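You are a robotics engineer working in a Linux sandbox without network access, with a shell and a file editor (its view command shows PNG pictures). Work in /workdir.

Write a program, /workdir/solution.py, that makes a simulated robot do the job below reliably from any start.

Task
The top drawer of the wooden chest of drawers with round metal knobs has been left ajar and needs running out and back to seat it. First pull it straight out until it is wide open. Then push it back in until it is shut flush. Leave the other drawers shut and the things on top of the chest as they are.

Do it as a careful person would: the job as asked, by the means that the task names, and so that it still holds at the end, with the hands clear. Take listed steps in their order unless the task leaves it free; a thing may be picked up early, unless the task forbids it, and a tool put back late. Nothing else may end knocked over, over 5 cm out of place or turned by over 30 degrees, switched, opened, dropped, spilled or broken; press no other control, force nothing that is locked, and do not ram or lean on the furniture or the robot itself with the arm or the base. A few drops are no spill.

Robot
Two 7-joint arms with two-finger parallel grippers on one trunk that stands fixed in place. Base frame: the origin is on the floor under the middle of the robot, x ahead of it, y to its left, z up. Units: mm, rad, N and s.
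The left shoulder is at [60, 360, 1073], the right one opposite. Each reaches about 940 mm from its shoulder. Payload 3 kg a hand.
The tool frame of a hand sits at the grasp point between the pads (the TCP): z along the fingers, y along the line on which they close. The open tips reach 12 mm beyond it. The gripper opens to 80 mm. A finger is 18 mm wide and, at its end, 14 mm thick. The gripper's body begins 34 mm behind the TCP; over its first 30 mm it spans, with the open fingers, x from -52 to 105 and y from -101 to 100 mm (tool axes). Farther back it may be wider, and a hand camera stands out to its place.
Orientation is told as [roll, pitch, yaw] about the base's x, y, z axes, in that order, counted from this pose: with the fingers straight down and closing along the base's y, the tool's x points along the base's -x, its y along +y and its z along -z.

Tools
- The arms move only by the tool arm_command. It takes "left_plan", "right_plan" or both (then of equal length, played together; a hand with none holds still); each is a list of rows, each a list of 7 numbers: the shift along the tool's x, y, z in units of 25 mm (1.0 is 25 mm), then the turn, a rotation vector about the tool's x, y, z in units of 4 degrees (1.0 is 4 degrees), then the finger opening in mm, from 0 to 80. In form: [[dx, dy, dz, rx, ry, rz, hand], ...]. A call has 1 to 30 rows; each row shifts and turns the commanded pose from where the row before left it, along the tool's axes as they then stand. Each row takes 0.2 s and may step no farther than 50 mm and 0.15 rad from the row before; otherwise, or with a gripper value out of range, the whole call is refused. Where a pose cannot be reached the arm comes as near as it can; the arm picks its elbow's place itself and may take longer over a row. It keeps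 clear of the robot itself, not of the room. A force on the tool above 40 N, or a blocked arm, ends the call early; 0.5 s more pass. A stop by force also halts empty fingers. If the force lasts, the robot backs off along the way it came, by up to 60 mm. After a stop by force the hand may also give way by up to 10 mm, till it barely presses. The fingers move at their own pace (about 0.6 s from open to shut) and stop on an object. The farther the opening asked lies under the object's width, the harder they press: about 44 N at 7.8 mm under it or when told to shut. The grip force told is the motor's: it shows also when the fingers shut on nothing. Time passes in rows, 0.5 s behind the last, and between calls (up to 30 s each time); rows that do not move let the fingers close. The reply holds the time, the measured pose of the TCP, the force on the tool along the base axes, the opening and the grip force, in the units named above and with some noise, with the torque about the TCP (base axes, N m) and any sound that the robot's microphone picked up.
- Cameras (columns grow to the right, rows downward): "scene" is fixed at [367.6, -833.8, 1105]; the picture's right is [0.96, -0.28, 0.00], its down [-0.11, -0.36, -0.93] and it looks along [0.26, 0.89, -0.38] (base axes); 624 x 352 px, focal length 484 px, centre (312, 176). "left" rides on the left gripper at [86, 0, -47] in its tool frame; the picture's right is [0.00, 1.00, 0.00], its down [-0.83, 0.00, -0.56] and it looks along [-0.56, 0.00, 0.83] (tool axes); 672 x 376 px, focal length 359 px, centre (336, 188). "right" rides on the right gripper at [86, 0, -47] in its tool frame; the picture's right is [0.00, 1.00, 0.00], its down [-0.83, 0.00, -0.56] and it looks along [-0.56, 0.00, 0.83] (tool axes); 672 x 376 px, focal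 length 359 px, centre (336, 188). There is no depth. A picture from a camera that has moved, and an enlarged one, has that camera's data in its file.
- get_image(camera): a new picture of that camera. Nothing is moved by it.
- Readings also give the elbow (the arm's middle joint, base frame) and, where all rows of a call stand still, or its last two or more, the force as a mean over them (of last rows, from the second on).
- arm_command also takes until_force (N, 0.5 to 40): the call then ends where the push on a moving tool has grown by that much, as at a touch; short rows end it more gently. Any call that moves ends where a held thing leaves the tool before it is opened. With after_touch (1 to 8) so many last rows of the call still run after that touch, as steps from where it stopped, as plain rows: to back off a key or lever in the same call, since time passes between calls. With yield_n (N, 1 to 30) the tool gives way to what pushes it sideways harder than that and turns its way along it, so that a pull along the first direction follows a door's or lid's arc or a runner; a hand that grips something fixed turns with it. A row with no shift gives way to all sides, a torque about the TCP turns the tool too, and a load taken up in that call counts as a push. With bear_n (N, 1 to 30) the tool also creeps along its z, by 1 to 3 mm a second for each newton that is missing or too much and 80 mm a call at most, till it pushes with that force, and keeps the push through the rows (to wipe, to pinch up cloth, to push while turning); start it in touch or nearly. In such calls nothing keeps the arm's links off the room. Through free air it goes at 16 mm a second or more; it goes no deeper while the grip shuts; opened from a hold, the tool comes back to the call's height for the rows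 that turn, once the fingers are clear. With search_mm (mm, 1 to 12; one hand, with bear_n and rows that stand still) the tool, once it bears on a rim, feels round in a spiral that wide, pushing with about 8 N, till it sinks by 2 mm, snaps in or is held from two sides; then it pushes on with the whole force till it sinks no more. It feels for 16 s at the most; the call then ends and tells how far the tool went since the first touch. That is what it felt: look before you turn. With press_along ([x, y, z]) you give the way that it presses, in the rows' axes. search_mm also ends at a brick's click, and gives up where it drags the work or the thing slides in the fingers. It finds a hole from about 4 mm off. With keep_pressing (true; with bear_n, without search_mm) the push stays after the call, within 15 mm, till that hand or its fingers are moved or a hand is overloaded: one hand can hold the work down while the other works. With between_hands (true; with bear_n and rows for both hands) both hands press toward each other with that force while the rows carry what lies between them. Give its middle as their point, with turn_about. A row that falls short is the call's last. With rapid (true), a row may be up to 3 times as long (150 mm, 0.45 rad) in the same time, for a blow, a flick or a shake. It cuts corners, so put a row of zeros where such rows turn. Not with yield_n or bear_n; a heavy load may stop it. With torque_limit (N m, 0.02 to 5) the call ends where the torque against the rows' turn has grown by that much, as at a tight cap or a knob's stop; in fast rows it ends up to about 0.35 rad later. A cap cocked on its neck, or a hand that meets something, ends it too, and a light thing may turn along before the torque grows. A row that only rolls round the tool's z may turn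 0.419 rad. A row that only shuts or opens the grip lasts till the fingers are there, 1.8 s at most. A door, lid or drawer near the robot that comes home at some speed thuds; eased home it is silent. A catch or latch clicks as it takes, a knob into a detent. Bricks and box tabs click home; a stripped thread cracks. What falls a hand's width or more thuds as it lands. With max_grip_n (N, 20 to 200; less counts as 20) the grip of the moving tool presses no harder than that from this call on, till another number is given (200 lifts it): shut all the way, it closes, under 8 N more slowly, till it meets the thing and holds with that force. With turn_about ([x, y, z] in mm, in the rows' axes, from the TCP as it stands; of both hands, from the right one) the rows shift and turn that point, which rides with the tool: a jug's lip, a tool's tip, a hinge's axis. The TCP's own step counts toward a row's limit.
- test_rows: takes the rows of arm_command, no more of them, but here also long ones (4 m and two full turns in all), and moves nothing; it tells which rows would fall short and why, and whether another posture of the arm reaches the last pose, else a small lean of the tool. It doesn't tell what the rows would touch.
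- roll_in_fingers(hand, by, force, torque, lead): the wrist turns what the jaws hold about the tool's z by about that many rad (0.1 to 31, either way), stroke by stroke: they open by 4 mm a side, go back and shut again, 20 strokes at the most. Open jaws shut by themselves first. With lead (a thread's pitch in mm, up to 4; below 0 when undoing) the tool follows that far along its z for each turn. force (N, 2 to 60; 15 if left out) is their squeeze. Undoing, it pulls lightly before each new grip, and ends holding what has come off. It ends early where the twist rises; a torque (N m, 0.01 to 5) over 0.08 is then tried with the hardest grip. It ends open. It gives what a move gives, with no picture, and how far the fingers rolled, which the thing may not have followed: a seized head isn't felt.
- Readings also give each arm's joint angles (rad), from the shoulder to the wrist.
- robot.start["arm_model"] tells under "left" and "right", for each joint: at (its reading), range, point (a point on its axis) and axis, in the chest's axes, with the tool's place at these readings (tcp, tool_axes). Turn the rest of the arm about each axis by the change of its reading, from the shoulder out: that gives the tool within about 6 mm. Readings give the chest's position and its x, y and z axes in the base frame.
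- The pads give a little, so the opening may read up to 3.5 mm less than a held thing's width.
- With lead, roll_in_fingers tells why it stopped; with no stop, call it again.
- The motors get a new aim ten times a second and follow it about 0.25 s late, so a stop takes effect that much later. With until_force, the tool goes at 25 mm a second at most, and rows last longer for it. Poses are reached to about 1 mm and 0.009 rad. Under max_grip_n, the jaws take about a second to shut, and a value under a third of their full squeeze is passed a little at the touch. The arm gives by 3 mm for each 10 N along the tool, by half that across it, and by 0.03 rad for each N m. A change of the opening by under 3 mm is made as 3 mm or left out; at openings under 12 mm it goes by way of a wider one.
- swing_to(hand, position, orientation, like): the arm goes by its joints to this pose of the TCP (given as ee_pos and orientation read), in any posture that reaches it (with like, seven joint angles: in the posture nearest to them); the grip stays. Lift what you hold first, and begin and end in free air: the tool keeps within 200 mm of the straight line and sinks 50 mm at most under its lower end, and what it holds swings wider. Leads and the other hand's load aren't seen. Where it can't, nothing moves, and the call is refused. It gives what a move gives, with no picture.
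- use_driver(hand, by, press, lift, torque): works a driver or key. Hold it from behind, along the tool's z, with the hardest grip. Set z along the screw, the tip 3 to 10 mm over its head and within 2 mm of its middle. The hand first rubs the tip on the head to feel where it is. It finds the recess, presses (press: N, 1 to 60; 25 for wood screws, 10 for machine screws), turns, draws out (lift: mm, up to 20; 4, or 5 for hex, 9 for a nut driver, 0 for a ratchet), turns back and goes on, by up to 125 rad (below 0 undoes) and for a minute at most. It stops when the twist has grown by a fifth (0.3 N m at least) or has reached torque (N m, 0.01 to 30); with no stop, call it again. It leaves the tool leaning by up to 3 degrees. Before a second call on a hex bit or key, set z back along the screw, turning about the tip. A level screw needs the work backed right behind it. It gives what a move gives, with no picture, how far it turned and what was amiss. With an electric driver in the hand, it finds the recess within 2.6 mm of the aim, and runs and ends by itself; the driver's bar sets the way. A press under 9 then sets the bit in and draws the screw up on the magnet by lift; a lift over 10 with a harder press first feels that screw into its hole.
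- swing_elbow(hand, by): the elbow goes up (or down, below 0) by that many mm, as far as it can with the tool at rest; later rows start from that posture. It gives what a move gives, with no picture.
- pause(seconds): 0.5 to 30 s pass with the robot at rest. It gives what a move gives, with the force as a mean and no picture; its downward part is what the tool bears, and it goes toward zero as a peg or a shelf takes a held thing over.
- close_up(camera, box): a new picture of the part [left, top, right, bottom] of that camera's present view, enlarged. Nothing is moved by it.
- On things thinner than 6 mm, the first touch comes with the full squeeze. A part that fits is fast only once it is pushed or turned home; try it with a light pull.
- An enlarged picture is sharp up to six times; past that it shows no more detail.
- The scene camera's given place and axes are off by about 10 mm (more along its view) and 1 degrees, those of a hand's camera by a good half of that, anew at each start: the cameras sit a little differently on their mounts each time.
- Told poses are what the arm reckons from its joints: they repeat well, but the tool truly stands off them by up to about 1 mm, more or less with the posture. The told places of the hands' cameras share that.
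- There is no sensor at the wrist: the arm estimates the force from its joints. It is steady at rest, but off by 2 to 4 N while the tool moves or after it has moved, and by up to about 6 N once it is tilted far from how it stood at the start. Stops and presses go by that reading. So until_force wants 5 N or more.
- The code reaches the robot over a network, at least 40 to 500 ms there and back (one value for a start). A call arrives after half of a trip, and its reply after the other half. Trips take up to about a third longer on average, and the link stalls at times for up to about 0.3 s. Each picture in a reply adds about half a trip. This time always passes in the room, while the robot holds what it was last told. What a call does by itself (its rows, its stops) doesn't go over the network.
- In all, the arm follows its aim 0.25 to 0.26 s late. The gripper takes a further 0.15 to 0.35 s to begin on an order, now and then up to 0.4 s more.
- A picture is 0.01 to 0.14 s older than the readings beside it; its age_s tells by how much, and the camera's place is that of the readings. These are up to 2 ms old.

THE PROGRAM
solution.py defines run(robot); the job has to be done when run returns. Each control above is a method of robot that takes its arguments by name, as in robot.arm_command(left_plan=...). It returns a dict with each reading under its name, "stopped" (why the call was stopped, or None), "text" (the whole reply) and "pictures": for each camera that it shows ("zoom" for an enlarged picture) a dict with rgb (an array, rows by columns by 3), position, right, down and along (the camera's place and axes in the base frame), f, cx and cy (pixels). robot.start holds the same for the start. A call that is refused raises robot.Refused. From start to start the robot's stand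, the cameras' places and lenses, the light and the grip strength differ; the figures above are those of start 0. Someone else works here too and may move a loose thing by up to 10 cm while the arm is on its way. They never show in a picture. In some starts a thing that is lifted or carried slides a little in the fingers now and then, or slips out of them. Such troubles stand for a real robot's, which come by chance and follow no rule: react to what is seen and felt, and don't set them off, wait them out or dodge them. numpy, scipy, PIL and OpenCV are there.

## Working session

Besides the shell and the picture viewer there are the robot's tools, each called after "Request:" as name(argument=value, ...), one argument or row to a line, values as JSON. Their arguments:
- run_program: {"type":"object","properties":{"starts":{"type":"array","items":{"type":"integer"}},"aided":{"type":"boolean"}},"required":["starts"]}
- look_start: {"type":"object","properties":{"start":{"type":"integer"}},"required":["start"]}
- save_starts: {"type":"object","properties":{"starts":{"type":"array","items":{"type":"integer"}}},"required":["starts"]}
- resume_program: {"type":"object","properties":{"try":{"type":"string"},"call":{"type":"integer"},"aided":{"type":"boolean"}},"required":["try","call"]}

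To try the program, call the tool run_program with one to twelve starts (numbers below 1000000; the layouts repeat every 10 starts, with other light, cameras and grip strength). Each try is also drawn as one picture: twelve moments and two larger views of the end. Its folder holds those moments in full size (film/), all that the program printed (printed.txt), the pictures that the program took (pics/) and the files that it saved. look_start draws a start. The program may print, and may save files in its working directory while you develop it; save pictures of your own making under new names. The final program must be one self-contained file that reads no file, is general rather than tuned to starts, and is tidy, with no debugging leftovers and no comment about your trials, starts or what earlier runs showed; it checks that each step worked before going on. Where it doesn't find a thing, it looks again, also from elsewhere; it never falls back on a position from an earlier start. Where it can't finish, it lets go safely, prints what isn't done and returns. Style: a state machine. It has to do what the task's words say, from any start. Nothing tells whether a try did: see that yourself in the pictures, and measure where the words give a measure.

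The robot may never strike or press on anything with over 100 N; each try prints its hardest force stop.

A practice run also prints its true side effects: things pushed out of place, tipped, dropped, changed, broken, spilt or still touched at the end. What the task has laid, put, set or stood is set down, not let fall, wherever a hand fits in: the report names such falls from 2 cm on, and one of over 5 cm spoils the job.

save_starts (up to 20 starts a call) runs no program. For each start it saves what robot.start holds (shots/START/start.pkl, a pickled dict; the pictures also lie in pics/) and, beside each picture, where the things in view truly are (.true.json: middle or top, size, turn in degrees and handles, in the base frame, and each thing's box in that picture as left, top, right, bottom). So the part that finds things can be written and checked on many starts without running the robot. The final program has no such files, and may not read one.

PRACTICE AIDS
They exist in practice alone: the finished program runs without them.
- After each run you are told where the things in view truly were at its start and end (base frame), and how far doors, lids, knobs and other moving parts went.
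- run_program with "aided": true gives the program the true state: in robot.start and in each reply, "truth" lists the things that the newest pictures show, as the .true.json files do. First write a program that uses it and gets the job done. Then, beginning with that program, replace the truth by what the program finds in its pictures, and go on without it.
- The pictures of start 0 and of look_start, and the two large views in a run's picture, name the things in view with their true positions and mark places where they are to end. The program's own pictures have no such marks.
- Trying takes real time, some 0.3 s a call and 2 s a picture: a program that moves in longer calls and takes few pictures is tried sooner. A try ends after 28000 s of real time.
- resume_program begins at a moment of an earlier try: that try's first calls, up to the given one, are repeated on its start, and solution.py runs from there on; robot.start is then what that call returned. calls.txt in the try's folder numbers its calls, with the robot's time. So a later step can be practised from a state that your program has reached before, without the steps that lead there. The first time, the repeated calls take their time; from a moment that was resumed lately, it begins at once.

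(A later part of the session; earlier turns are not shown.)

```bash
mkdir -p /workdir/dev; cd /workdir; cat > dev/base.py <<'EOF'
import numpy as np, cv2, pickle
from scipy.spatial.transform import Rotation as Rot
np.set_printoptions(precision=2, suppress=True, linewidth=200)
DOWN = np.diag([-1.0, 1.0, -1.0])
def pose(r, h):
    return np.array(r[h+'_ee_pos'], float), Rot.from_euler('xyz', r[h+'_orientation']).as_matrix() @ DOWN
def axes(yaw, tilt):
    return Rot.from_euler('xyz', [0, -np.radians(tilt), yaw]).as_matrix() @ DOWN
def rows_to(p0, R0, p1, R1, grip, step=30, turn=0.1, n=None):
    rv = Rot.from_matrix(R0.T @ R1).as_rotvec()
    if n is None:
        n = int(max(1, np.ceil(np.linalg.norm(p1-p0)/step), np.ceil(np.linalg.norm(rv)/turn)))
    rows = []
    for i in range(n):
        R = R0 @ Rot.from_rotvec(rv*i/n).as_matrix()
        rows.append([*map(float, R.T @ (p1-p0)/n/25), *map(float, np.degrees(rv/n)/4), grip])
    return rows
class Bot:
    def __init__(s, robot): s.robot = robot; s.r = robot.start
    def go(s, h, p, R, grip=80, step=30, **kw):
        rows = rows_to(*pose(s.r, h), np.array(p, float), R, grip, step)
        for i in range(0, len(rows), 30):
            s.r = s.robot.arm_command(**{h+'_plan': rows[i:i+30]}, **kw)
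            if s.r['stopped']: break
        print('go', h, np.array(p), '->', s.r[h+'_ee_pos'], s.r[h+'_orientation'], 'F', s.r[h+'_force'], 'w', s.r[h+'_grip_width'], s.r['stopped'], 't', s.r['time_s'])
        return s.r
def top(r):
    for t in r['truth']:
        if t['name'] == 'top chest drawer': return t
EOF
cat dev/base.py > solution.py; cat >> solution.py <<'EOF'
def run(robot):
    b = Bot(robot)
    d = top(robot.start); print(d)
    k = np.array(d['handles'][0]); ax = np.array(d['axis']); ax/=np.linalg.norm(ax)
    yaw = np.arctan2(-ax[1], -ax[0])
    h = 'left'
    for hh in ['left','right']:
      for kk in d['handles']:
        for tilt in (45, 60):
            kk=np.array(kk); R = axes(yaw, tilt); p0,R0 = pose(b.r, hh)
            rows = rows_to(p0,R0,kk+ax*150,R,80,n=4)+rows_to(kk+ax*150,R,kk-ax*50,R,80,n=4)+rows_to(kk-ax*50,R,kk+ax*450,R,80,n=20)
            t = robot.test_rows(**{hh+'_plan':rows})
            print(hh,kk,tilt,{k:v for k,v in t.items()})
    R = axes(yaw, 45)
    p,_ = pose(b.r,h)
    b.go(h, [400, p[1], 950], R)
    print(b.r['text']); print(b.r.keys(), b.r['pictures'].keys())
    b.go(h, k+ax*200+[0,0,50], R)
    b.go(h, k+ax*100, R)
    b.go(h, k+ax*50, R)
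    r = robot.close_up(camera=h, box=[236,150,436,350]); print(r['text'], {k:v for k,v in r['pictures']['zoom'].items() if k!='rgb'})
    b.go(h, k+ax*60+[0,0,120], axes(yaw,20))
    b.go(h, k+ax*80+[0,0,200], axes(yaw,0))
    b.go(h, k+ax*10+[0,0,170], axes(yaw,0))
    r = robot.close_up(camera=h, box=[261,30,411,180])
    r = robot.get_image(camera='scene'); print(r['text'])
EOF
```

```text
(no output)
```

Request:
run_program(
  starts=[1],
  aided=true,
)

```text
start 1: the program ran to its end; ended at 11 s after 18 calls; force stops 0; side effects: none; picture: runs/003_start1/film.png
truly, at the start (base frame, mm): top chest drawer middle [817.0, -200.0, 679.0], slid to 50.0 (shut 0.0, open 343.0); index card middle [808.0, -50.0, 800.0], turned -90.0 degrees; kitchen scale middle [878.0, 180.0, 809.0], turned -90.0 degrees; microfibre cloth middle [865.0, -367.0, 803.0], its own corners [[732.0, -240.0, 803.0], [737.0, -490.0, 803.0], [989.0, -488.0, 803.0], [985.0, -239.0, 804.0]], 100% lying open; tape measure middle [877.0, 50.0, 686.0], turned 20.0 degrees
truly, at the end (base frame, mm): top chest drawer middle [817.0, -200.0, 679.0], slid to 50.0 (shut 0.0, open 343.0); index card middle [808.0, -50.0, 800.0], turned -90.0 degrees; kitchen scale middle [878.0, 180.0, 809.0], turned -90.0 degrees; tape measure middle [877.0, 50.0, 686.0], turned 20.0 degrees; microfibre cloth middle [865.0, -367.0, 803.0], its own corners [[732.0, -240.0, 803.0], [737.0, -490.0, 803.0], [989.0, -488.0, 803.0], [985.0, -239.0, 804.0]], 100% lying open; rubber stamp middle [1038.0, 0.0, 839.0], turned -90.0 degrees; ink pad middle [1018.0, -120.0, 808.0], turned -90.0 degrees
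truly, parts that move: top chest drawer slides from 0 (shut) to 343 (open) mm: 50 at the start, 50 to 50 on the way, 50 at the end; kitchen scale tare button slides from 0 (shut) to 2 (open) mm: -0 at the start, -0 to -0 on the way, -0 at the end
0, -490.0, 803.0], [989.0, -488.0, 803.0], [985.0, -239.0, 804.0]], 'lies_open': 1.0}, {'name': 'tape measure', 'centre': [877.0, 50.0, 686.0], 'size': [72.0, 32.0, 67.0], 'yaw': 20.0, 'tilt': 1, 'foot_top_z': [652.0, 720.0]}], 'pictures': {}}
go left [400.  246.2 950. ] -> [400.2, 246.0, 949.3] [-0.005, -0.785, -0.002] F [0.1, 1.2, -1.0] w 80.0 None t 3.0
time_s: 3.0
left_ee_pos: [400.2, 246.0, 949.3]
left_orientation: [-0.005, -0.785, -0.002]
left_force: [0.1, 1.2, -1.0]
left_ft_torque: [-0.17, 0.07, -0.17]
left_grip_width: 80.0
left_gripper_force: 0.0
left_joint angles: [0.756, -0.529, -0.595, 2.976, -2.086, 0.41, 2.072]
left_elbow: [19.0, 463.0, 1379.9]
right_ee_pos: [546.4, -162.1, 931.0]
right_orientation: [0.0, -0.002, 0.0]
right_force: [-0.5, 0.6, -1.4]
right_ft_torque: [-0.16, 0.04, 0.07]
right_grip_width: 80.0
right_gripper_force: 0.0
right_joint angles: [0.318, 0.133, 0.07, 2.299, -0.016, 0.709, 0.398]
right_elbow: [175.0, -316.0, 1375.0]
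left joints allow a turn about the tool's z of: [6.283, 0.0]
chest position: [0.2, -0.2, 1073.1]
chest axes: [[1.0, 0.0, -0.0002], [0.0, 1.0, 0.0002], [0.0002, -0.0002, 1.0]]
dict_keys(['stopped', 'text', 'time_s', 'left_ee_pos', 'left_orientation', 'left_force', 'left_ft_torque', 'left_grip_width', 'left_gripper_force', 'left_joint angles', 'left_elbow', 'right_ee_pos', 'right_orientation', 'right_force', 'right_ft_torque', 'right_grip_width', 'right_gripper_force', 'right_joint angles', 'right_elbow', "left joints allow a turn about the tool's z of", 'chest position', 'chest axes', 'truth', 'pictures']) dict_keys([])
go left [446.  53. 748.] -> [401.2, 241.8, 944.2] [-0.005, -0.784, 0.0] F [0.3, 0.2, -0.7] w 80.0 None t 3.8
go left [546.  53. 698.] -> [401.1, 241.7, 944.4] [-0.005, -0.784, 0.0] F [-0.4, -0.8, 0.0] w 80.0 None t 4.6
go left [596.  53. 698.] -> [401.1, 241.7, 944.4] [-0.005, -0.784, 0.0] F [-0.5, -0.9, 0.0] w 80.0 None t 5.4
1.88 times; it has an f, cx and cy of its own {'position': array([306.7, 242.8, 917. ]), 'right': array([ 0.,  1., -0.]), 'down': array([0.19, 0.  , 0.98]), 'along': array([ 0.98, -0.  , -0.19]), 'f': 675.1, 'cx': 336.0, 'cy': 71.4, 'age_s': 0.035}
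go left [586.  53. 818.] -> [587.4, 53.6, 817.5] [0.01, -0.349, 0.0] F [1.5, -0.2, 0.8] w 80.0 None t 8.3
go left [566.  53. 898.] -> [566.3, 54.2, 898.9] [-0.007, -0.002, -0.002] F [0.7, -0.4, 0.1] w 80.0 None t 9.7
go left [636.  53. 868.] -> [635.3, 52.5, 867.5] [0.0, 0.003, 0.002] F [0.2, -1.9, -1.2] w 80.0 None t 10.9
taken
```

```bash
cd /workdir/runs/003_start1; ls -R . | head -50; cat calls.txt; cut -c1-900 printed.txt | head -20
```

```text
.:
calls.txt
film
film.png
pics
printed.txt
solution.py

./film:
00_0s.png
01_0s.png
02_5s.png
03_5s.png
04_5s.png
05_11s.png
06_11s.png
07_11s.png
08_11s.png
09_11s.png
10_11s.png
11_11s.png

./pics:
000_left.json
000_left.png
000_right.json
000_right.png
000_scene.json
000_scene.png
014_zoom.json
014_zoom.png
019_zoom.json
019_zoom.png
020_scene.json
020_scene.png
1 0.1 s test_rows
2 0.2 s test_rows
3 0.3 s test_rows
4 0.3 s test_rows
5 0.4 s test_rows
6 0.5 s test_rows
7 0.6 s test_rows
8 0.7 s test_rows
9 3.0 s arm_command
10 3.8 s arm_command
11 4.6 s arm_command
12 5.4 s arm_command
13 5.5 s close_up
14 8.3 s arm_command
15 9.7 s arm_command
16 10.9 s arm_command
17 10.9 s close_up
18 11.1 s get_image
{'name': 'top chest drawer', 'centre': [817.0, -200.0, 679.0], 'handles': [[646.0, 53.0, 698.0], [646.0, -453.0, 698.0]], 'moves': 'slides', 'axis': [-1.0, 0.0, 0.0], 'now': 50.0, 'shut_open': [0.0, 343.0]}
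left [646.  53. 698.] 45 {'stopped': None, 'text': "left hand would fall short: row 25, 26, 27, 28 (row 25: the arm would meet the robot's body; short by 18.0 mm and 0.0 rad; no clear posture reaches the last pose from here)", 'left hand would fall short': "row 25, 26, 27, 28 (row 25: the arm would meet the robot's body; short by 18.0 mm and 0.0 rad; no clear posture reaches the last pose from here)", 'truth': [{'name': 'top chest drawer', 'centre': [817.0, -200.0, 679.0], 'handles': [[646.0, 53.0, 698.0], [646.0, -453.0, 698.0]], 'moves': 'slides', 'axis': [-1.0, 0.0, 0.0], 'now': 50.0, 'shut_open': [0.0, 343.0]}, {'name': 'index card', 'centre': [808.0, -50.0, 800.0], 'size': [127.0, 76.0, 0.0], 'yaw': -90.0, 'tilt': 0, 'foot_top_z': [800.0, 800.0]}, {'name': 'kitchen scale', 'centre': [878.0, 180.0, 809.0], 'size': [170.0, 220.0, 18.0], 'yaw': -90.0, 'tilt': 0, 'foot_top_z': [800.0, 8
left [646.  53. 698.] 60 {'stopped': None, 'text': 'left hand would fall short: row 6, 11, 12, 13, 19, 20, 21, 22, 23, 24, 25, 26, 27, 28 (row 6: joint 2, 5 at its end (1 is at the shoulder); short by 50.0 mm and 0.017 rad; no clear posture reaches the last pose from here)', 'left hand would fall short': 'row 6, 11, 12, 13, 19, 20, 21, 22, 23, 24, 25, 26, 27, 28 (row 6: joint 2, 5 at its end (1 is at the shoulder); short by 50.0 mm and 0.017 rad; no clear posture reaches the last pose from here)', 'truth': [{'name': 'top chest drawer', 'centre': [817.0, -200.0, 679.0], 'handles': [[646.0, 53.0, 698.0], [646.0, -453.0, 698.0]], 'moves': 'slides', 'axis': [-1.0, 0.0, 0.0], 'now': 50.0, 'shut_open': [0.0, 343.0]}, {'name': 'index card', 'centre': [808.0, -50.0, 800.0], 'size': [127.0, 76.0, 0.0], 'yaw': -90.0, 'tilt': 0, 'foot_top_z': [800.0, 800.0]}, {'name': 'kitchen scale', 'centre': [87
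left [ 646. -453.  698.] 45 {'stopped': None, 'text': 'left hand would fall short: row 3, 4, 5, 6, 7, 8, 9, 10, 11, 12, 13, 14, 15, 16, 17, 18, 19, 20, 21, 22, 23, 24, 25, 26, 27, 28 (row 3: the arm would meet the other arm; short by 167.0 mm and 0.175 rad; no clear posture reaches the last pose from here)', 'left hand would fall short': 'row 3, 4, 5, 6, 7, 8, 9, 10, 11, 12, 13, 14, 15, 16, 17, 18, 19, 20, 21, 22, 23, 24, 25, 26, 27, 28 (row 3: the arm would meet the other arm; short by 167.0 mm and 0.175 rad; no clear posture reaches the last pose from here)', 'truth': [{'name': 'top chest drawer', 'centre': [817.0, -200.0, 679.0], 'handles': [[646.0, 53.0, 698.0], [646.0, -453.0, 698.0]], 'moves': 'slides', 'axis': [-1.0, 0.0, 0.0], 'now': 50.0, 'shut_open': [0.0, 343.0]}, {'name': 'index card', 'centre': [808.0, -50.0, 800.0], 'size': [127.0, 76.0, 0.0], 'yaw': -90.0, 'tilt': 0, 'foot
left [ 646. -453.  698.] 60 {'stopped': None, 'text': 'left hand would fall short: row 4, 5, 6, 7, 8, 9, 10, 11, 12, 13, 14, 15, 16, 17, 18, 19, 20, 21, 22, 23, 24, 25, 26, 27, 28 (row 4: joint 2 at its end (1 is at the shoulder); short by 103.0 mm and 0.157 rad; no clear posture reaches the last pose from here)', 'left hand would fall short': 'row 4, 5, 6, 7, 8, 9, 10, 11, 12, 13, 14, 15, 16, 17, 18, 19, 20, 21, 22, 23, 24, 25, 26, 27, 28 (row 4: joint 2 at its end (1 is at the shoulder); short by 103.0 mm and 0.157 rad; no clear posture reaches the last pose from here)', 'truth': [{'name': 'top chest drawer', 'centre': [817.0, -200.0, 679.0], 'handles': [[646.0, 53.0, 698.0], [646.0, -453.0, 698.0]], 'moves': 'slides', 'axis': [-1.0, 0.0, 0.0], 'now': 50.0, 'shut_open': [0.0, 343.0]}, {'name': 'index card', 'centre': [808.0, -50.0, 800.0], 'size': [127.0, 76.0, 0.0], 'yaw': -90.0, 'til
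right [646.  53. 698.] 45 {'stopped': None, 'text': "right hand would fall short: row 25, 26, 27, 28 (row 25: the arm would meet the robot's body; short by 17.0 mm and 0.0 rad; no clear posture reaches the last pose from here)", 'right hand would fall short': "row 25, 26, 27, 28 (row 25: the arm would meet the robot's body; short by 17.0 mm and 0.0 rad; no clear posture reaches the last pose from here)", 'truth': [{'name': 'top chest drawer', 'centre': [817.0, -200.0, 679.0], 'handles': [[646.0, 53.0, 698.0], [646.0, -453.0, 698.0]], 'moves': 'slides', 'axis': [-1.0, 0.0, 0.0], 'now': 50.0, 'shut_open': [0.0, 343.0]}, {'name': 'index card', 'centre': [808.0, -50.0, 800.0], 'size': [127.0, 76.0, 0.0], 'yaw': -90.0, 'tilt': 0, 'foot_top_z': [800.0, 800.0]}, {'name': 'kitchen scale', 'centre': [878.0, 180.0, 809.0], 'size': [170.0, 220.0, 18.0], 'yaw': -90.0, 'tilt': 0, 'foot_top_z': [800.0
right [646.  53. 698.] 60 {'stopped': None, 'text': "right hand would fall short: row 21, 22, 23, 24, 25, 26, 27, 28 (row 21: the arm would meet the robot's body; short by 25.0 mm and 0.0 rad; no clear posture reaches the last pose from here)", 'right hand would fall short': "row 21, 22, 23, 24, 25, 26, 27, 28 (row 21: the arm would meet the robot's body; short by 25.0 mm and 0.0 rad; no clear posture reaches the last pose from here)", 'truth': [{'name': 'top chest drawer', 'centre': [817.0, -200.0, 679.0], 'handles': [[646.0, 53.0, 698.0], [646.0, -453.0, 698.0]], 'moves': 'slides', 'axis': [-1.0, 0.0, 0.0], 'now': 50.0, 'shut_open': [0.0, 343.0]}, {'name': 'index card', 'centre': [808.0, -50.0, 800.0], 'size': [127.0, 76.0, 0.0], 'yaw': -90.0, 'tilt': 0, 'foot_top_z': [800.0, 800.0]}, {'name': 'kitchen scale', 'centre': [878.0, 180.0, 809.0], 'size': [170.0, 220.0, 18.0], 'yaw': -90.0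,
right [ 646. -453.  698.] 45 {'stopped': None, 'text': "right hand would fall short: row 24, 25, 26, 27, 28 (row 24: the arm would meet the robot's body; short by 15.0 mm and 0.0 rad; no clear posture reaches the last pose from here)", 'right hand would fall short': "row 24, 25, 26, 27, 28 (row 24: the arm would meet the robot's body; short by 15.0 mm and 0.0 rad; no clear posture reaches the last pose from here)", 'truth': [{'name': 'top chest drawer', 'centre': [817.0, -200.0, 679.0], 'handles': [[646.0, 53.0, 698.0], [646.0, -453.0, 698.0]], 'moves': 'slides', 'axis': [-1.0, 0.0, 0.0], 'now': 50.0, 'shut_open': [0.0, 343.0]}, {'name': 'index card', 'centre': [808.0, -50.0, 800.0], 'size': [127.0, 76.0, 0.0], 'yaw': -90.0, 'tilt': 0, 'foot_top_z': [800.0, 800.0]}, {'name': 'kitchen scale', 'centre': [878.0, 180.0, 809.0], 'size': [170.0, 220.0, 18.0], 'yaw': -90.0, 'tilt': 0, 'foot_top
right [ 646. -453.  698.] 60 {'stopped': None, 'text': 'right hand would fall short: row 4, 5, 6, 7, 8, 9, 10, 11, 12, 13, 14, 15, 16, 17, 18, 19, 20, 21, 22, 23, 24, 25, 26, 27, 28 (row 4: joint 5 at its end (1 is at the shoulder); short by 91.0 mm and 0.244 rad; no clear posture reaches the last pose from here)', 'right hand would fall short': 'row 4, 5, 6, 7, 8, 9, 10, 11, 12, 13, 14, 15, 16, 17, 18, 19, 20, 21, 22, 23, 24, 25, 26, 27, 28 (row 4: joint 5 at its end (1 is at the shoulder); short by 91.0 mm and 0.244 rad; no clear posture reaches the last pose from here)', 'truth': [{'name': 'top chest drawer', 'centre': [817.0, -200.0, 679.0], 'handles': [[646.0, 53.0, 698.0], [646.0, -453.0, 698.0]], 'moves': 'slides', 'axis': [-1.0, 0.0, 0.0], 'now': 50.0, 'shut_open': [0.0, 343.0]}, {'name': 'index card', 'centre': [808.0, -50.0, 800.0], 'size': [127.0, 76.0, 0.0], 'yaw': -90.0, 'ti
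go left [400.  246.2 950. ] -> [400.2, 246.0, 949.3] [-0.005, -0.785, -0.002] F [0.1, 1.2, -1.0] w 80.0 None t 3.0
time_s: 3.0
left_ee_pos: [400.2, 246.0, 949.3]
left_orientation: [-0.005, -0.785, -0.002]
left_force: [0.1, 1.2, -1.0]
left_ft_torque: [-0.17, 0.07, -0.17]
left_grip_width: 80.0
left_gripper_force: 0.0
left_joint angles: [0.756, -0.529, -0.595, 2.976, -2.086, 0.41, 2.072]
left_elbow: [19.0, 463.0, 1379.9]
right_ee_pos: [546.4, -162.1, 931.0]
```

View /workdir/runs/003_start1/film.png

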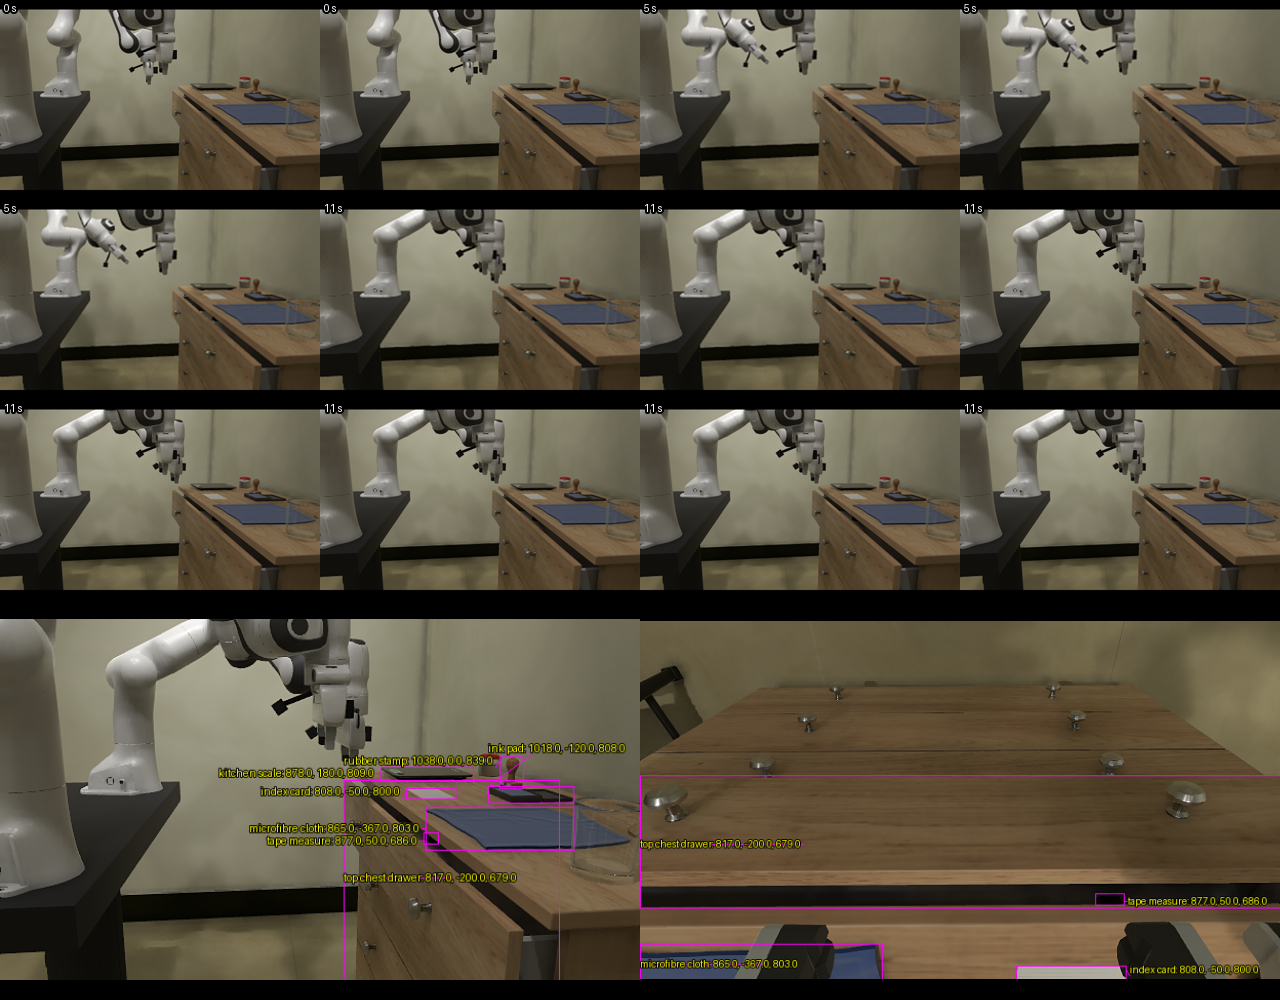

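```bash
cd /workdir; cat dev/base.py > solution.py; cat >> solution.py <<'EOF'
def run(robot):
    b = Bot(robot)
    d = top(robot.start)
    k = np.array(d['handles'][0]); ax = np.array(d['axis']); ax/=np.linalg.norm(ax)
    yaw = np.arctan2(-ax[1], -ax[0])
    h = 'left'
    R = axes(yaw, 45)
    b.go('right', [470,-400,1000], axes(0,0))
    b.go(h, [470, 230, 950], axes(0,15)); robot.get_image(camera=h)
    b.go(h, k+ax*0+[0,0,150], axes(yaw,0)); robot.get_image(camera=h)
    b.go(h, k+ax*(-25)+[0,0,160], axes(yaw,-15)); robot.get_image(camera=h); robot.close_up(camera=h, box=[261,60,411,260])
    b.go(h, k+ax*150+[0,0,150], axes(yaw,15)); robot.get_image(camera=h)
    b.go(h, k+ax*150+[0,0,30], R); robot.get_image(camera=h)
    b.go(h, k+ax*100, R); robot.get_image(camera=h)
    b.go(h, k+ax*50, R); robot.get_image(camera=h)
    r = robot.close_up(camera=h, box=[236,150,436,350])
    b.go(h, k+ax*50, R, grip=40);  robot.get_image(camera=h)
    b.go(h, k+ax*50, R, grip=80)
    b.go(h, k, R, until_force=8); robot.get_image(camera=h); print(b.r['text'])
    b.r = robot.arm_command(left_plan=[[0,0,0,0,0,0,0]]); print(b.r['text']); robot.get_image(camera=h)
    robot.close_up(camera='scene', box=[280,150,420,260])
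    for i in range(14):
        p,Rn = pose(b.r,h)
        b.go(h, p+ax*25, R, grip=0, step=5, until_force=30)
        print('   now', top(b.r)['now'], b.r['left_gripper_force'], b.r['left_ft_torque'], b.r['left_joint angles'])
        if b.r['stopped']: print(b.r['text']); break
    robot.get_image(camera=h)
    for i in range(8):
        p,Rn = pose(b.r,h)
        b.go(h, p-ax*50, R, grip=0, step=5, until_force=30)
        print('   now', top(b.r)['now'], b.r['left_gripper_force'], b.r['left_ft_torque'], b.r['left_joint angles'])
        if b.r['stopped']: print(b.r['text']); break
    b.r = robot.arm_command(left_plan=[[0,0,0,0,0,0,80]]); print(b.r['text'])
    p,Rn = pose(b.r,h)
    b.go(h, p+ax*100, R); robot.get_image(camera=h)
EOF
```

```text
(no output)
```

Request:
run_program(
  starts=[1],
  aided=true,
)

```text
start 1: the program ran to its end; ended at 47 s after 43 calls; force stops 1, the hardest at 40 N; side effects: none; picture: runs/004_start1/film.png
truly, at the start (base frame, mm): top chest drawer middle [817.0, -200.0, 679.0], slid to 50.0 (shut 0.0, open 343.0); index card middle [808.0, -50.0, 800.0], turned -90.0 degrees; kitchen scale middle [878.0, 180.0, 809.0], turned -90.0 degrees; microfibre cloth middle [865.0, -367.0, 803.0], its own corners [[732.0, -240.0, 803.0], [737.0, -490.0, 803.0], [989.0, -488.0, 803.0], [985.0, -239.0, 804.0]], 100% lying open; tape measure middle [877.0, 50.0, 686.0], turned 20.0 degrees
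truly, at the end (base frame, mm): top chest drawer middle [524.0, -200.0, 679.0], slid to 342.9 (shut 0.0, open 343.0); tape measure middle [584.0, 50.0, 686.0], turned 20.0 degrees; microfibre cloth middle [865.0, -367.0, 803.0], its own corners [[732.0, -240.0, 803.0], [737.0, -490.0, 803.0], [989.0, -488.0, 803.0], [985.0, -239.0, 804.0]], 100% lying open
truly, parts that move: top chest drawer slides from 0 (shut) to 343 (open) mm: 50 at the start, 50 to 343 on the way, 342.9 at the end; kitchen scale tare button slides from 0 (shut) to 2 (open) mm: -0 at the start, -0 to -0 on the way, -0 at the end; dial turns from 0 (shut) to 355 (open) degrees: 0 at the start, 0 to 0 on the way, 0 at the end; second chest drawer slides from 0 (shut) to 343 (open) mm: 0 at the start, 0 to 0 on the way, 0 at the end
axes: [[1.0, 0.0, 0.0], [0.0, 1.0, 0.0], [0.0, 0.0, 1.0]]
stops so far: 1, the hardest at 40 N
stopped in row 5 (left hand): the force on the tool passed its limit at 40 N (the readings are from after the stop); the commanded pose is now the measured one
go left [386.3  52.9 697.9] -> [336.4, 52.9, 697.9] [0.005, -0.789, -0.003] F [1.2, -0.6, 0.4] w 34.2 stopped in row 3 (left hand): the arm was blocked (hand on something outside); the commanded pose is now the measured one t 44.1
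   now 342.9 21.3 [-0.15, 0.18, -0.05] [2.185, 1.225, -0.773, 2.637, 0.126, -0.391, 1.674]
time_s: 44.1
left_ee_pos: [336.4, 52.9, 697.9]
left_orientation: [0.005, -0.789, -0.003]
left_force: [1.2, -0.6, 0.4]
left_ft_torque: [-0.15, 0.18, -0.05]
left_grip_width: 34.2
left_gripper_force: 21.3
left_joint angles: [2.185, 1.225, -0.773, 2.637, 0.126, -0.391, 1.674]
left_elbow: [-76.0, 68.0, 1124.0]
right_ee_pos: [469.8, -400.0, 1000.5]
right_orientation: [0.0, -0.002, 0.0]
right_force: [0.4, -0.4, -1.3]
right_ft_torque: [0.13, 0.02, -0.01]
right_grip_width: 80.0
right_gripper_force: 0.1
right_joint angles: [0.073, -0.321, -0.173, 2.608, -0.072, 0.848, -0.042]
right_elbow: [38.9, -376.1, 1399.1]
left joints allow a turn about the tool's z of: [2.269, 0.0]
chest position: [-0.1, 0.0, 1073.1]
chest axes: [[1.0, 0.0, 0.0], [0.0, 1.0, 0.0], [0.0, 0.0, 1.0]]
stops so far: 2, the hardest at 40 N
stopped in row 3 (left hand): the arm was blocked (hand on something outside); the commanded pose is now the measured one
time_s: 45.5
left_ee_pos: [336.5, 52.9, 697.9]
left_orientation: [0.005, -0.789, -0.003]
left_force: [1.1, -0.3, 0.4]
left_mean force: [1.09, -0.34, 0.24]
left_ft_torque: [-0.15, 0.12, -0.01]
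left_grip_width: 79.6
left_gripper_force: 0.1
left_joint angles: [2.185, 1.225, -0.773, 2.637, 0.126, -0.391, 1.674]
left_elbow: [-76.0, 68.0, 1124.0]
right_ee_pos: [469.8, -400.0, 1000.5]
right_orientation: [0.0, -0.002, 0.0]
right_force: [0.5, -0.4, -1.5]
right_mean force: [0.57, -0.52, -1.3]
right_ft_torque: [0.12, 0.04, 0.0]
right_grip_width: 80.0
right_gripper_force: 0.1
right_joint angles: [0.073, -0.321, -0.173, 2.608, -0.072, 0.848, -0.042]
right_elbow: [38.9, -376.1, 1399.1]
left joints allow a turn about the tool's z of: [2.269, 0.0]
chest position: [-0.1, 0.0, 1073.1]
chest axes: [[1.0, 0.0, 0.0], [0.0, 1.0, 0.0], [0.0, 0.0, 1.0]]
stops so far: 2, the hardest at 40 N
go left [236.5  52.9 697.9] -> [284.8, 53.2, 698.2] [0.005, -0.789, -0.003] F [1.5, -0.3, -2.3] w 79.6 None t 46.7
```

```bash
cd /workdir/runs/004_start1; ls pics; grep -E "^go|now|^stopped|sound" printed.txt | cut -c1-260
```

```text
000_left.json
000_left.png
000_right.json
000_right.png
000_scene.json
000_scene.png
003_left.json
003_left.png
006_left.json
006_left.png
008_left.json
008_left.png
009_zoom.json
009_zoom.png
011_left.json
011_left.png
014_left.json
014_left.png
016_left.json
016_left.png
018_left.json
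018_left.png
019_zoom.json
019_zoom.png
021_left.json
021_left.png
025_left.json
025_left.png
027_left.json
027_left.png
028_zoom.json
028_zoom.png
046_left.json
046_left.png
050_left.json
050_left.png
go right [ 470 -400 1000] -> [468.9, -400.2, 1001.0] [0.002, -0.004, 0.0] F [0.2, 0.2, -1.8] w 80.0 None t 2.4
go left [470 230 950] -> [469.6, 230.2, 949.5] [0.002, -0.263, 0.001] F [0.3, -0.5, -1.1] w 80.0 None t 4.0
go left [646.  53. 848.] -> [646.3, 52.0, 848.9] [-0.002, 0.003, -0.004] F [-0.9, -1.0, 0.8] w 80.0 None t 6.5
go left [671.  53. 858.] -> [670.3, 52.7, 857.9] [0.003, 0.26, -0.002] F [1.1, -0.6, 2.8] w 80.0 None t 7.8
go left [496.  53. 848.] -> [496.3, 52.6, 847.9] [-0.005, -0.262, 0.012] F [1.4, 0.2, -1.4] w 80.0 None t 9.9
go left [496.  53. 728.] -> [496.0, 53.2, 728.2] [0.0, -0.786, -0.007] F [0.3, 0.0, 0.2] w 80.0 None t 11.9
go left [546.  53. 698.] -> [546.0, 53.6, 697.4] [0.003, -0.785, 0.0] F [-0.8, -0.6, -1.5] w 80.0 None t 13.0
go left [596.  53. 698.] -> [596.2, 52.9, 698.1] [0.003, -0.785, -0.002] F [-0.3, -0.4, 0.1] w 80.0 None t 14.2
go left [596.  53. 698.] -> [596.1, 52.9, 698.3] [0.002, -0.785, 0.0] F [-0.7, -0.5, -0.6] w 40.0 None t 15.7
go left [596.  53. 698.] -> [596.1, 52.9, 698.4] [0.002, -0.785, 0.0] F [-0.5, -0.4, -0.5] w 80.0 None t 17.2
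go left [646.  53. 698.] -> [645.4, 52.7, 697.2] [-0.009, -0.785, 0.007] F [-1.0, 0.0, -0.8] w 80.0 None t 19.8
go left [621.2  53.  697.6] -> [626.5, 53.0, 697.6] [-0.007, -0.792, 0.007] F [15.3, -0.4, -0.8] w 34.3 None t 23.7
   now 69.3 20.8 [-0.21, -0.12, -0.13] [1.365, 1.342, -0.892, 1.981, -0.305, -0.412, 1.55]
go left [601.5  53.  697.6] -> [601.7, 53.1, 697.4] [0.0, -0.785, -0.001] F [15.4, -1.5, -0.5] w 34.3 None t 25.3
   now 94.1 21.1 [-0.31, 0.07, 0.1] [1.428, 1.328, -0.894, 2.058, -0.281, -0.429, 1.546]
go left [576.7  53.1 697.4] -> [577.2, 53.0, 697.8] [0.002, -0.785, -0.001] F [15.4, -2.6, 0.1] w 34.3 None t 26.9
   now 118.3 21.5 [-0.25, 0.14, 0.15] [1.496, 1.325, -0.895, 2.129, -0.243, -0.449, 1.55]
go left [552.2  53.  697.8] -> [552.8, 53.0, 697.7] [0.002, -0.785, -0.001] F [14.6, -4.3, -2.4] w 34.3 None t 28.5
   now 142.9 21.2 [-0.2, -0.26, 0.18] [1.564, 1.321, -0.892, 2.199, -0.202, -0.464, 1.553]
go left [527.8  53.  697.7] -> [527.2, 53.1, 697.7] [0.002, -0.785, -0.001] F [13.9, -3.8, -0.6] w 34.3 None t 30.1
   now 168.4 21.4 [-0.13, 0.06, 0.25] [1.644, 1.326, -0.902, 2.264, -0.199, -0.476, 1.602]
go left [502.2  53.1 697.7] -> [503.1, 53.0, 697.8] [0.002, -0.785, -0.003] F [14.2, -2.5, -0.1] w 34.3 None t 31.7
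   now 192.6 21.6 [-0.17, -0.06, 0.11] [1.71, 1.319, -0.892, 2.325, -0.161, -0.483, 1.607]
go left [478.1  53.  697.8] -> [478.1, 52.9, 697.6] [0.002, -0.78, 0.0] F [14.8, -2.2, -1.1] w 34.3 None t 33.3
   now 217.5 20.9 [-0.14, -0.05, -0.2] [1.773, 1.304, -0.88, 2.382, -0.127, -0.483, 1.613]
go left [453.1  52.9 697.6] -> [453.5, 53.2, 697.7] [0.0, -0.783, 0.0] F [14.7, -4.5, -1.0] w 34.3 None t 34.9
   now 242.1 21.1 [0.03, 0.03, 0.19] [1.843, 1.297, -0.866, 2.436, -0.084, -0.483, 1.621]
go left [428.5  53.2 697.7] -> [428.2, 53.1, 697.6] [-0.002, -0.789, 0.0] F [15.2, -4.2, -1.4] w 34.3 None t 36.4
   now 267.3 20.4 [0.1, -0.05, 0.18] [1.918, 1.29, -0.848, 2.487, -0.037, -0.476, 1.634]
go left [403.2  53.1 697.6] -> [403.5, 53.2, 697.7] [-0.002, -0.789, 0.0] F [13.2, -4.3, -1.8] w 34.3 None t 38.0
   now 292.1 20.6 [0.05, -0.2, 0.11] [1.99, 1.276, -0.829, 2.534, 0.005, -0.464, 1.646]
go left [378.5  53.2 697.7] -> [378.7, 53.0, 697.8] [-0.003, -0.785, 0.004] F [15.6, -3.9, -0.8] w 34.3 None t 39.6
   now 316.6 21.1 [-0.25, -0.09, -0.16] [2.056, 1.255, -0.81, 2.576, 0.045, -0.445, 1.656]
go left [353.7  53.  697.8] -> [354.1, 53.1, 697.8] [-0.003, -0.784, 0.003] F [15.4, -5.2, 0.4] w 34.3 None t 41.2
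   now 341.2 21.1 [-0.15, 0.01, -0.13] [2.128, 1.236, -0.789, 2.615, 0.086, -0.421, 1.672]
go left [329.1  53.1 697.8] -> [336.3, 52.9, 697.9] [0.005, -0.789, -0.003] F [-0.5, -1.2, 0.8] w 34.2 stopped in row 5 (left hand): the force on the tool passed its limit at 40 N (the readings are from after the stop); the commanded pose is now the measured o
   now 343.0 21.2 [-0.03, 0.08, 0.12] [2.187, 1.227, -0.775, 2.637, 0.122, -0.391, 1.679]
stopped in row 5 (left hand): the force on the tool passed its limit at 40 N (the readings are from after the stop); the commanded pose is now the measured one
go left [386.3  52.9 697.9] -> [336.4, 52.9, 697.9] [0.005, -0.789, -0.003] F [1.2, -0.6, 0.4] w 34.2 stopped in row 3 (left hand): the arm was blocked (hand on something outside); the commanded pose is now the measured one t 44.1
   now 342.9 21.3 [-0.15, 0.18, -0.05] [2.185, 1.225, -0.773, 2.637, 0.126, -0.391, 1.674]
stopped in row 3 (left hand): the arm was blocked (hand on something outside); the commanded pose is now the measured one
go left [236.5  52.9 697.9] -> [284.8, 53.2, 698.2] [0.005, -0.789, -0.003] F [1.5, -0.3, -2.3] w 79.6 None t 46.7
```

View /workdir/runs/004_start1/film.png

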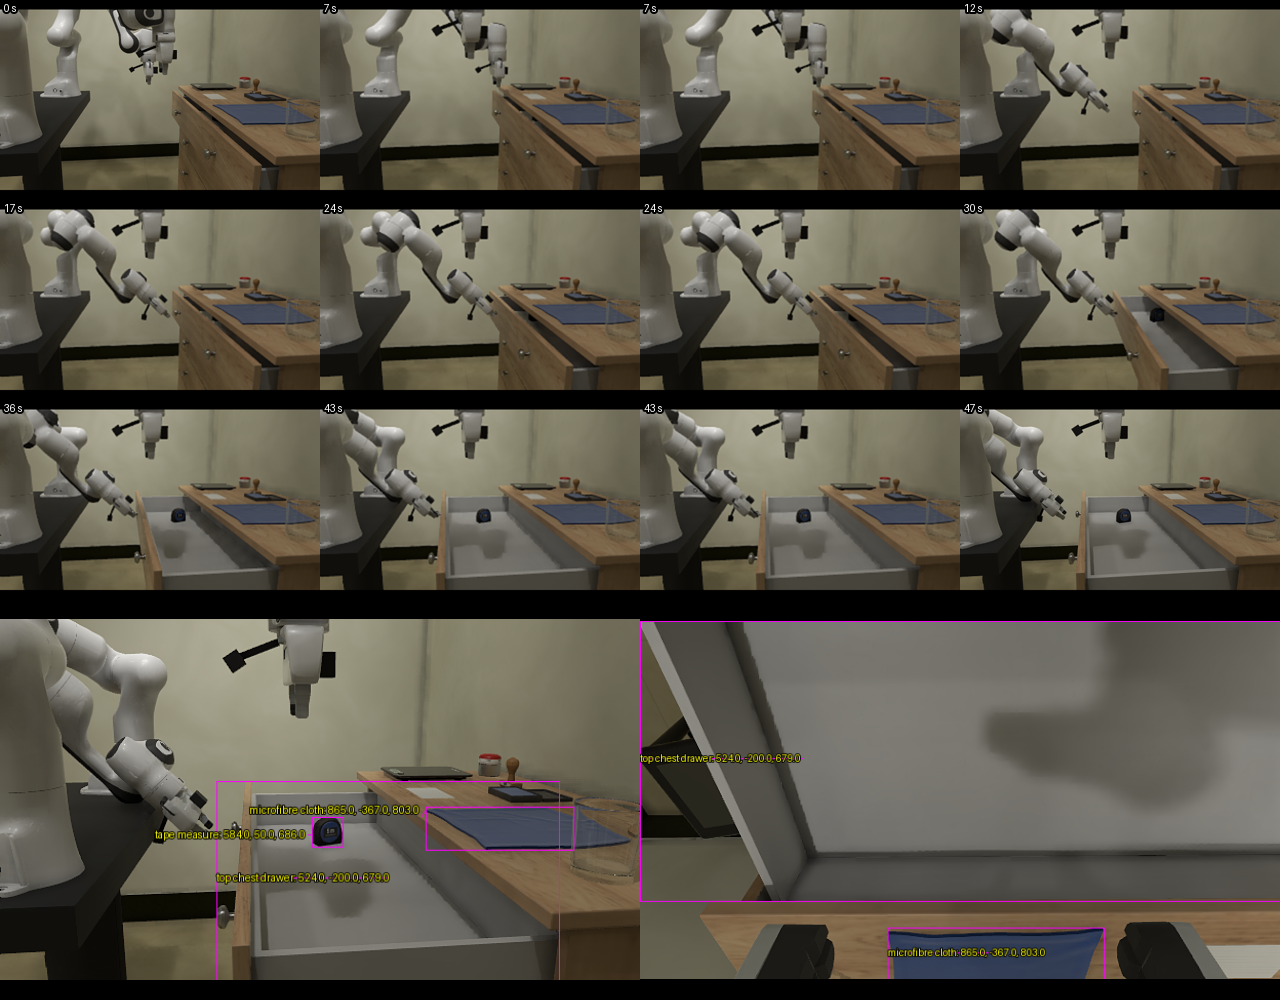

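```bash
cd /workdir; cat > dev/mont.py <<'EOF'
import sys
from PIL import Image, ImageDraw
out, cols, files = sys.argv[1], int(sys.argv[2]), sys.argv[3:]
ims=[Image.open(f).convert('RGB') for f in files]
w=max(i.width for i in ims); h=max(i.height for i in ims)
M=Image.new('RGB',(w*cols,h*((len(ims)+cols-1)//cols)))
for n,(i,f) in enumerate(zip(ims,files)):
    ImageDraw.Draw(i).text((3,3),'/'.join(f.split('/')[-3:]),fill=(255,255,0))
    M.paste(i,(w*(n%cols),h*(n//cols)))
M.save(out)
EOF
cd runs/004_start1/pics; python3 /workdir/dev/mont.py /tmp/a.png 3 003_left.png 006_left.png 008_left.png 009_zoom.png 011_left.png 014_left.png 016_left.png 018_left.png 019_zoom.png 021_left.png 025_left.png 027_left.png 028_zoom.png 046_left.png 050_left.png
```

```text
(no output)
```

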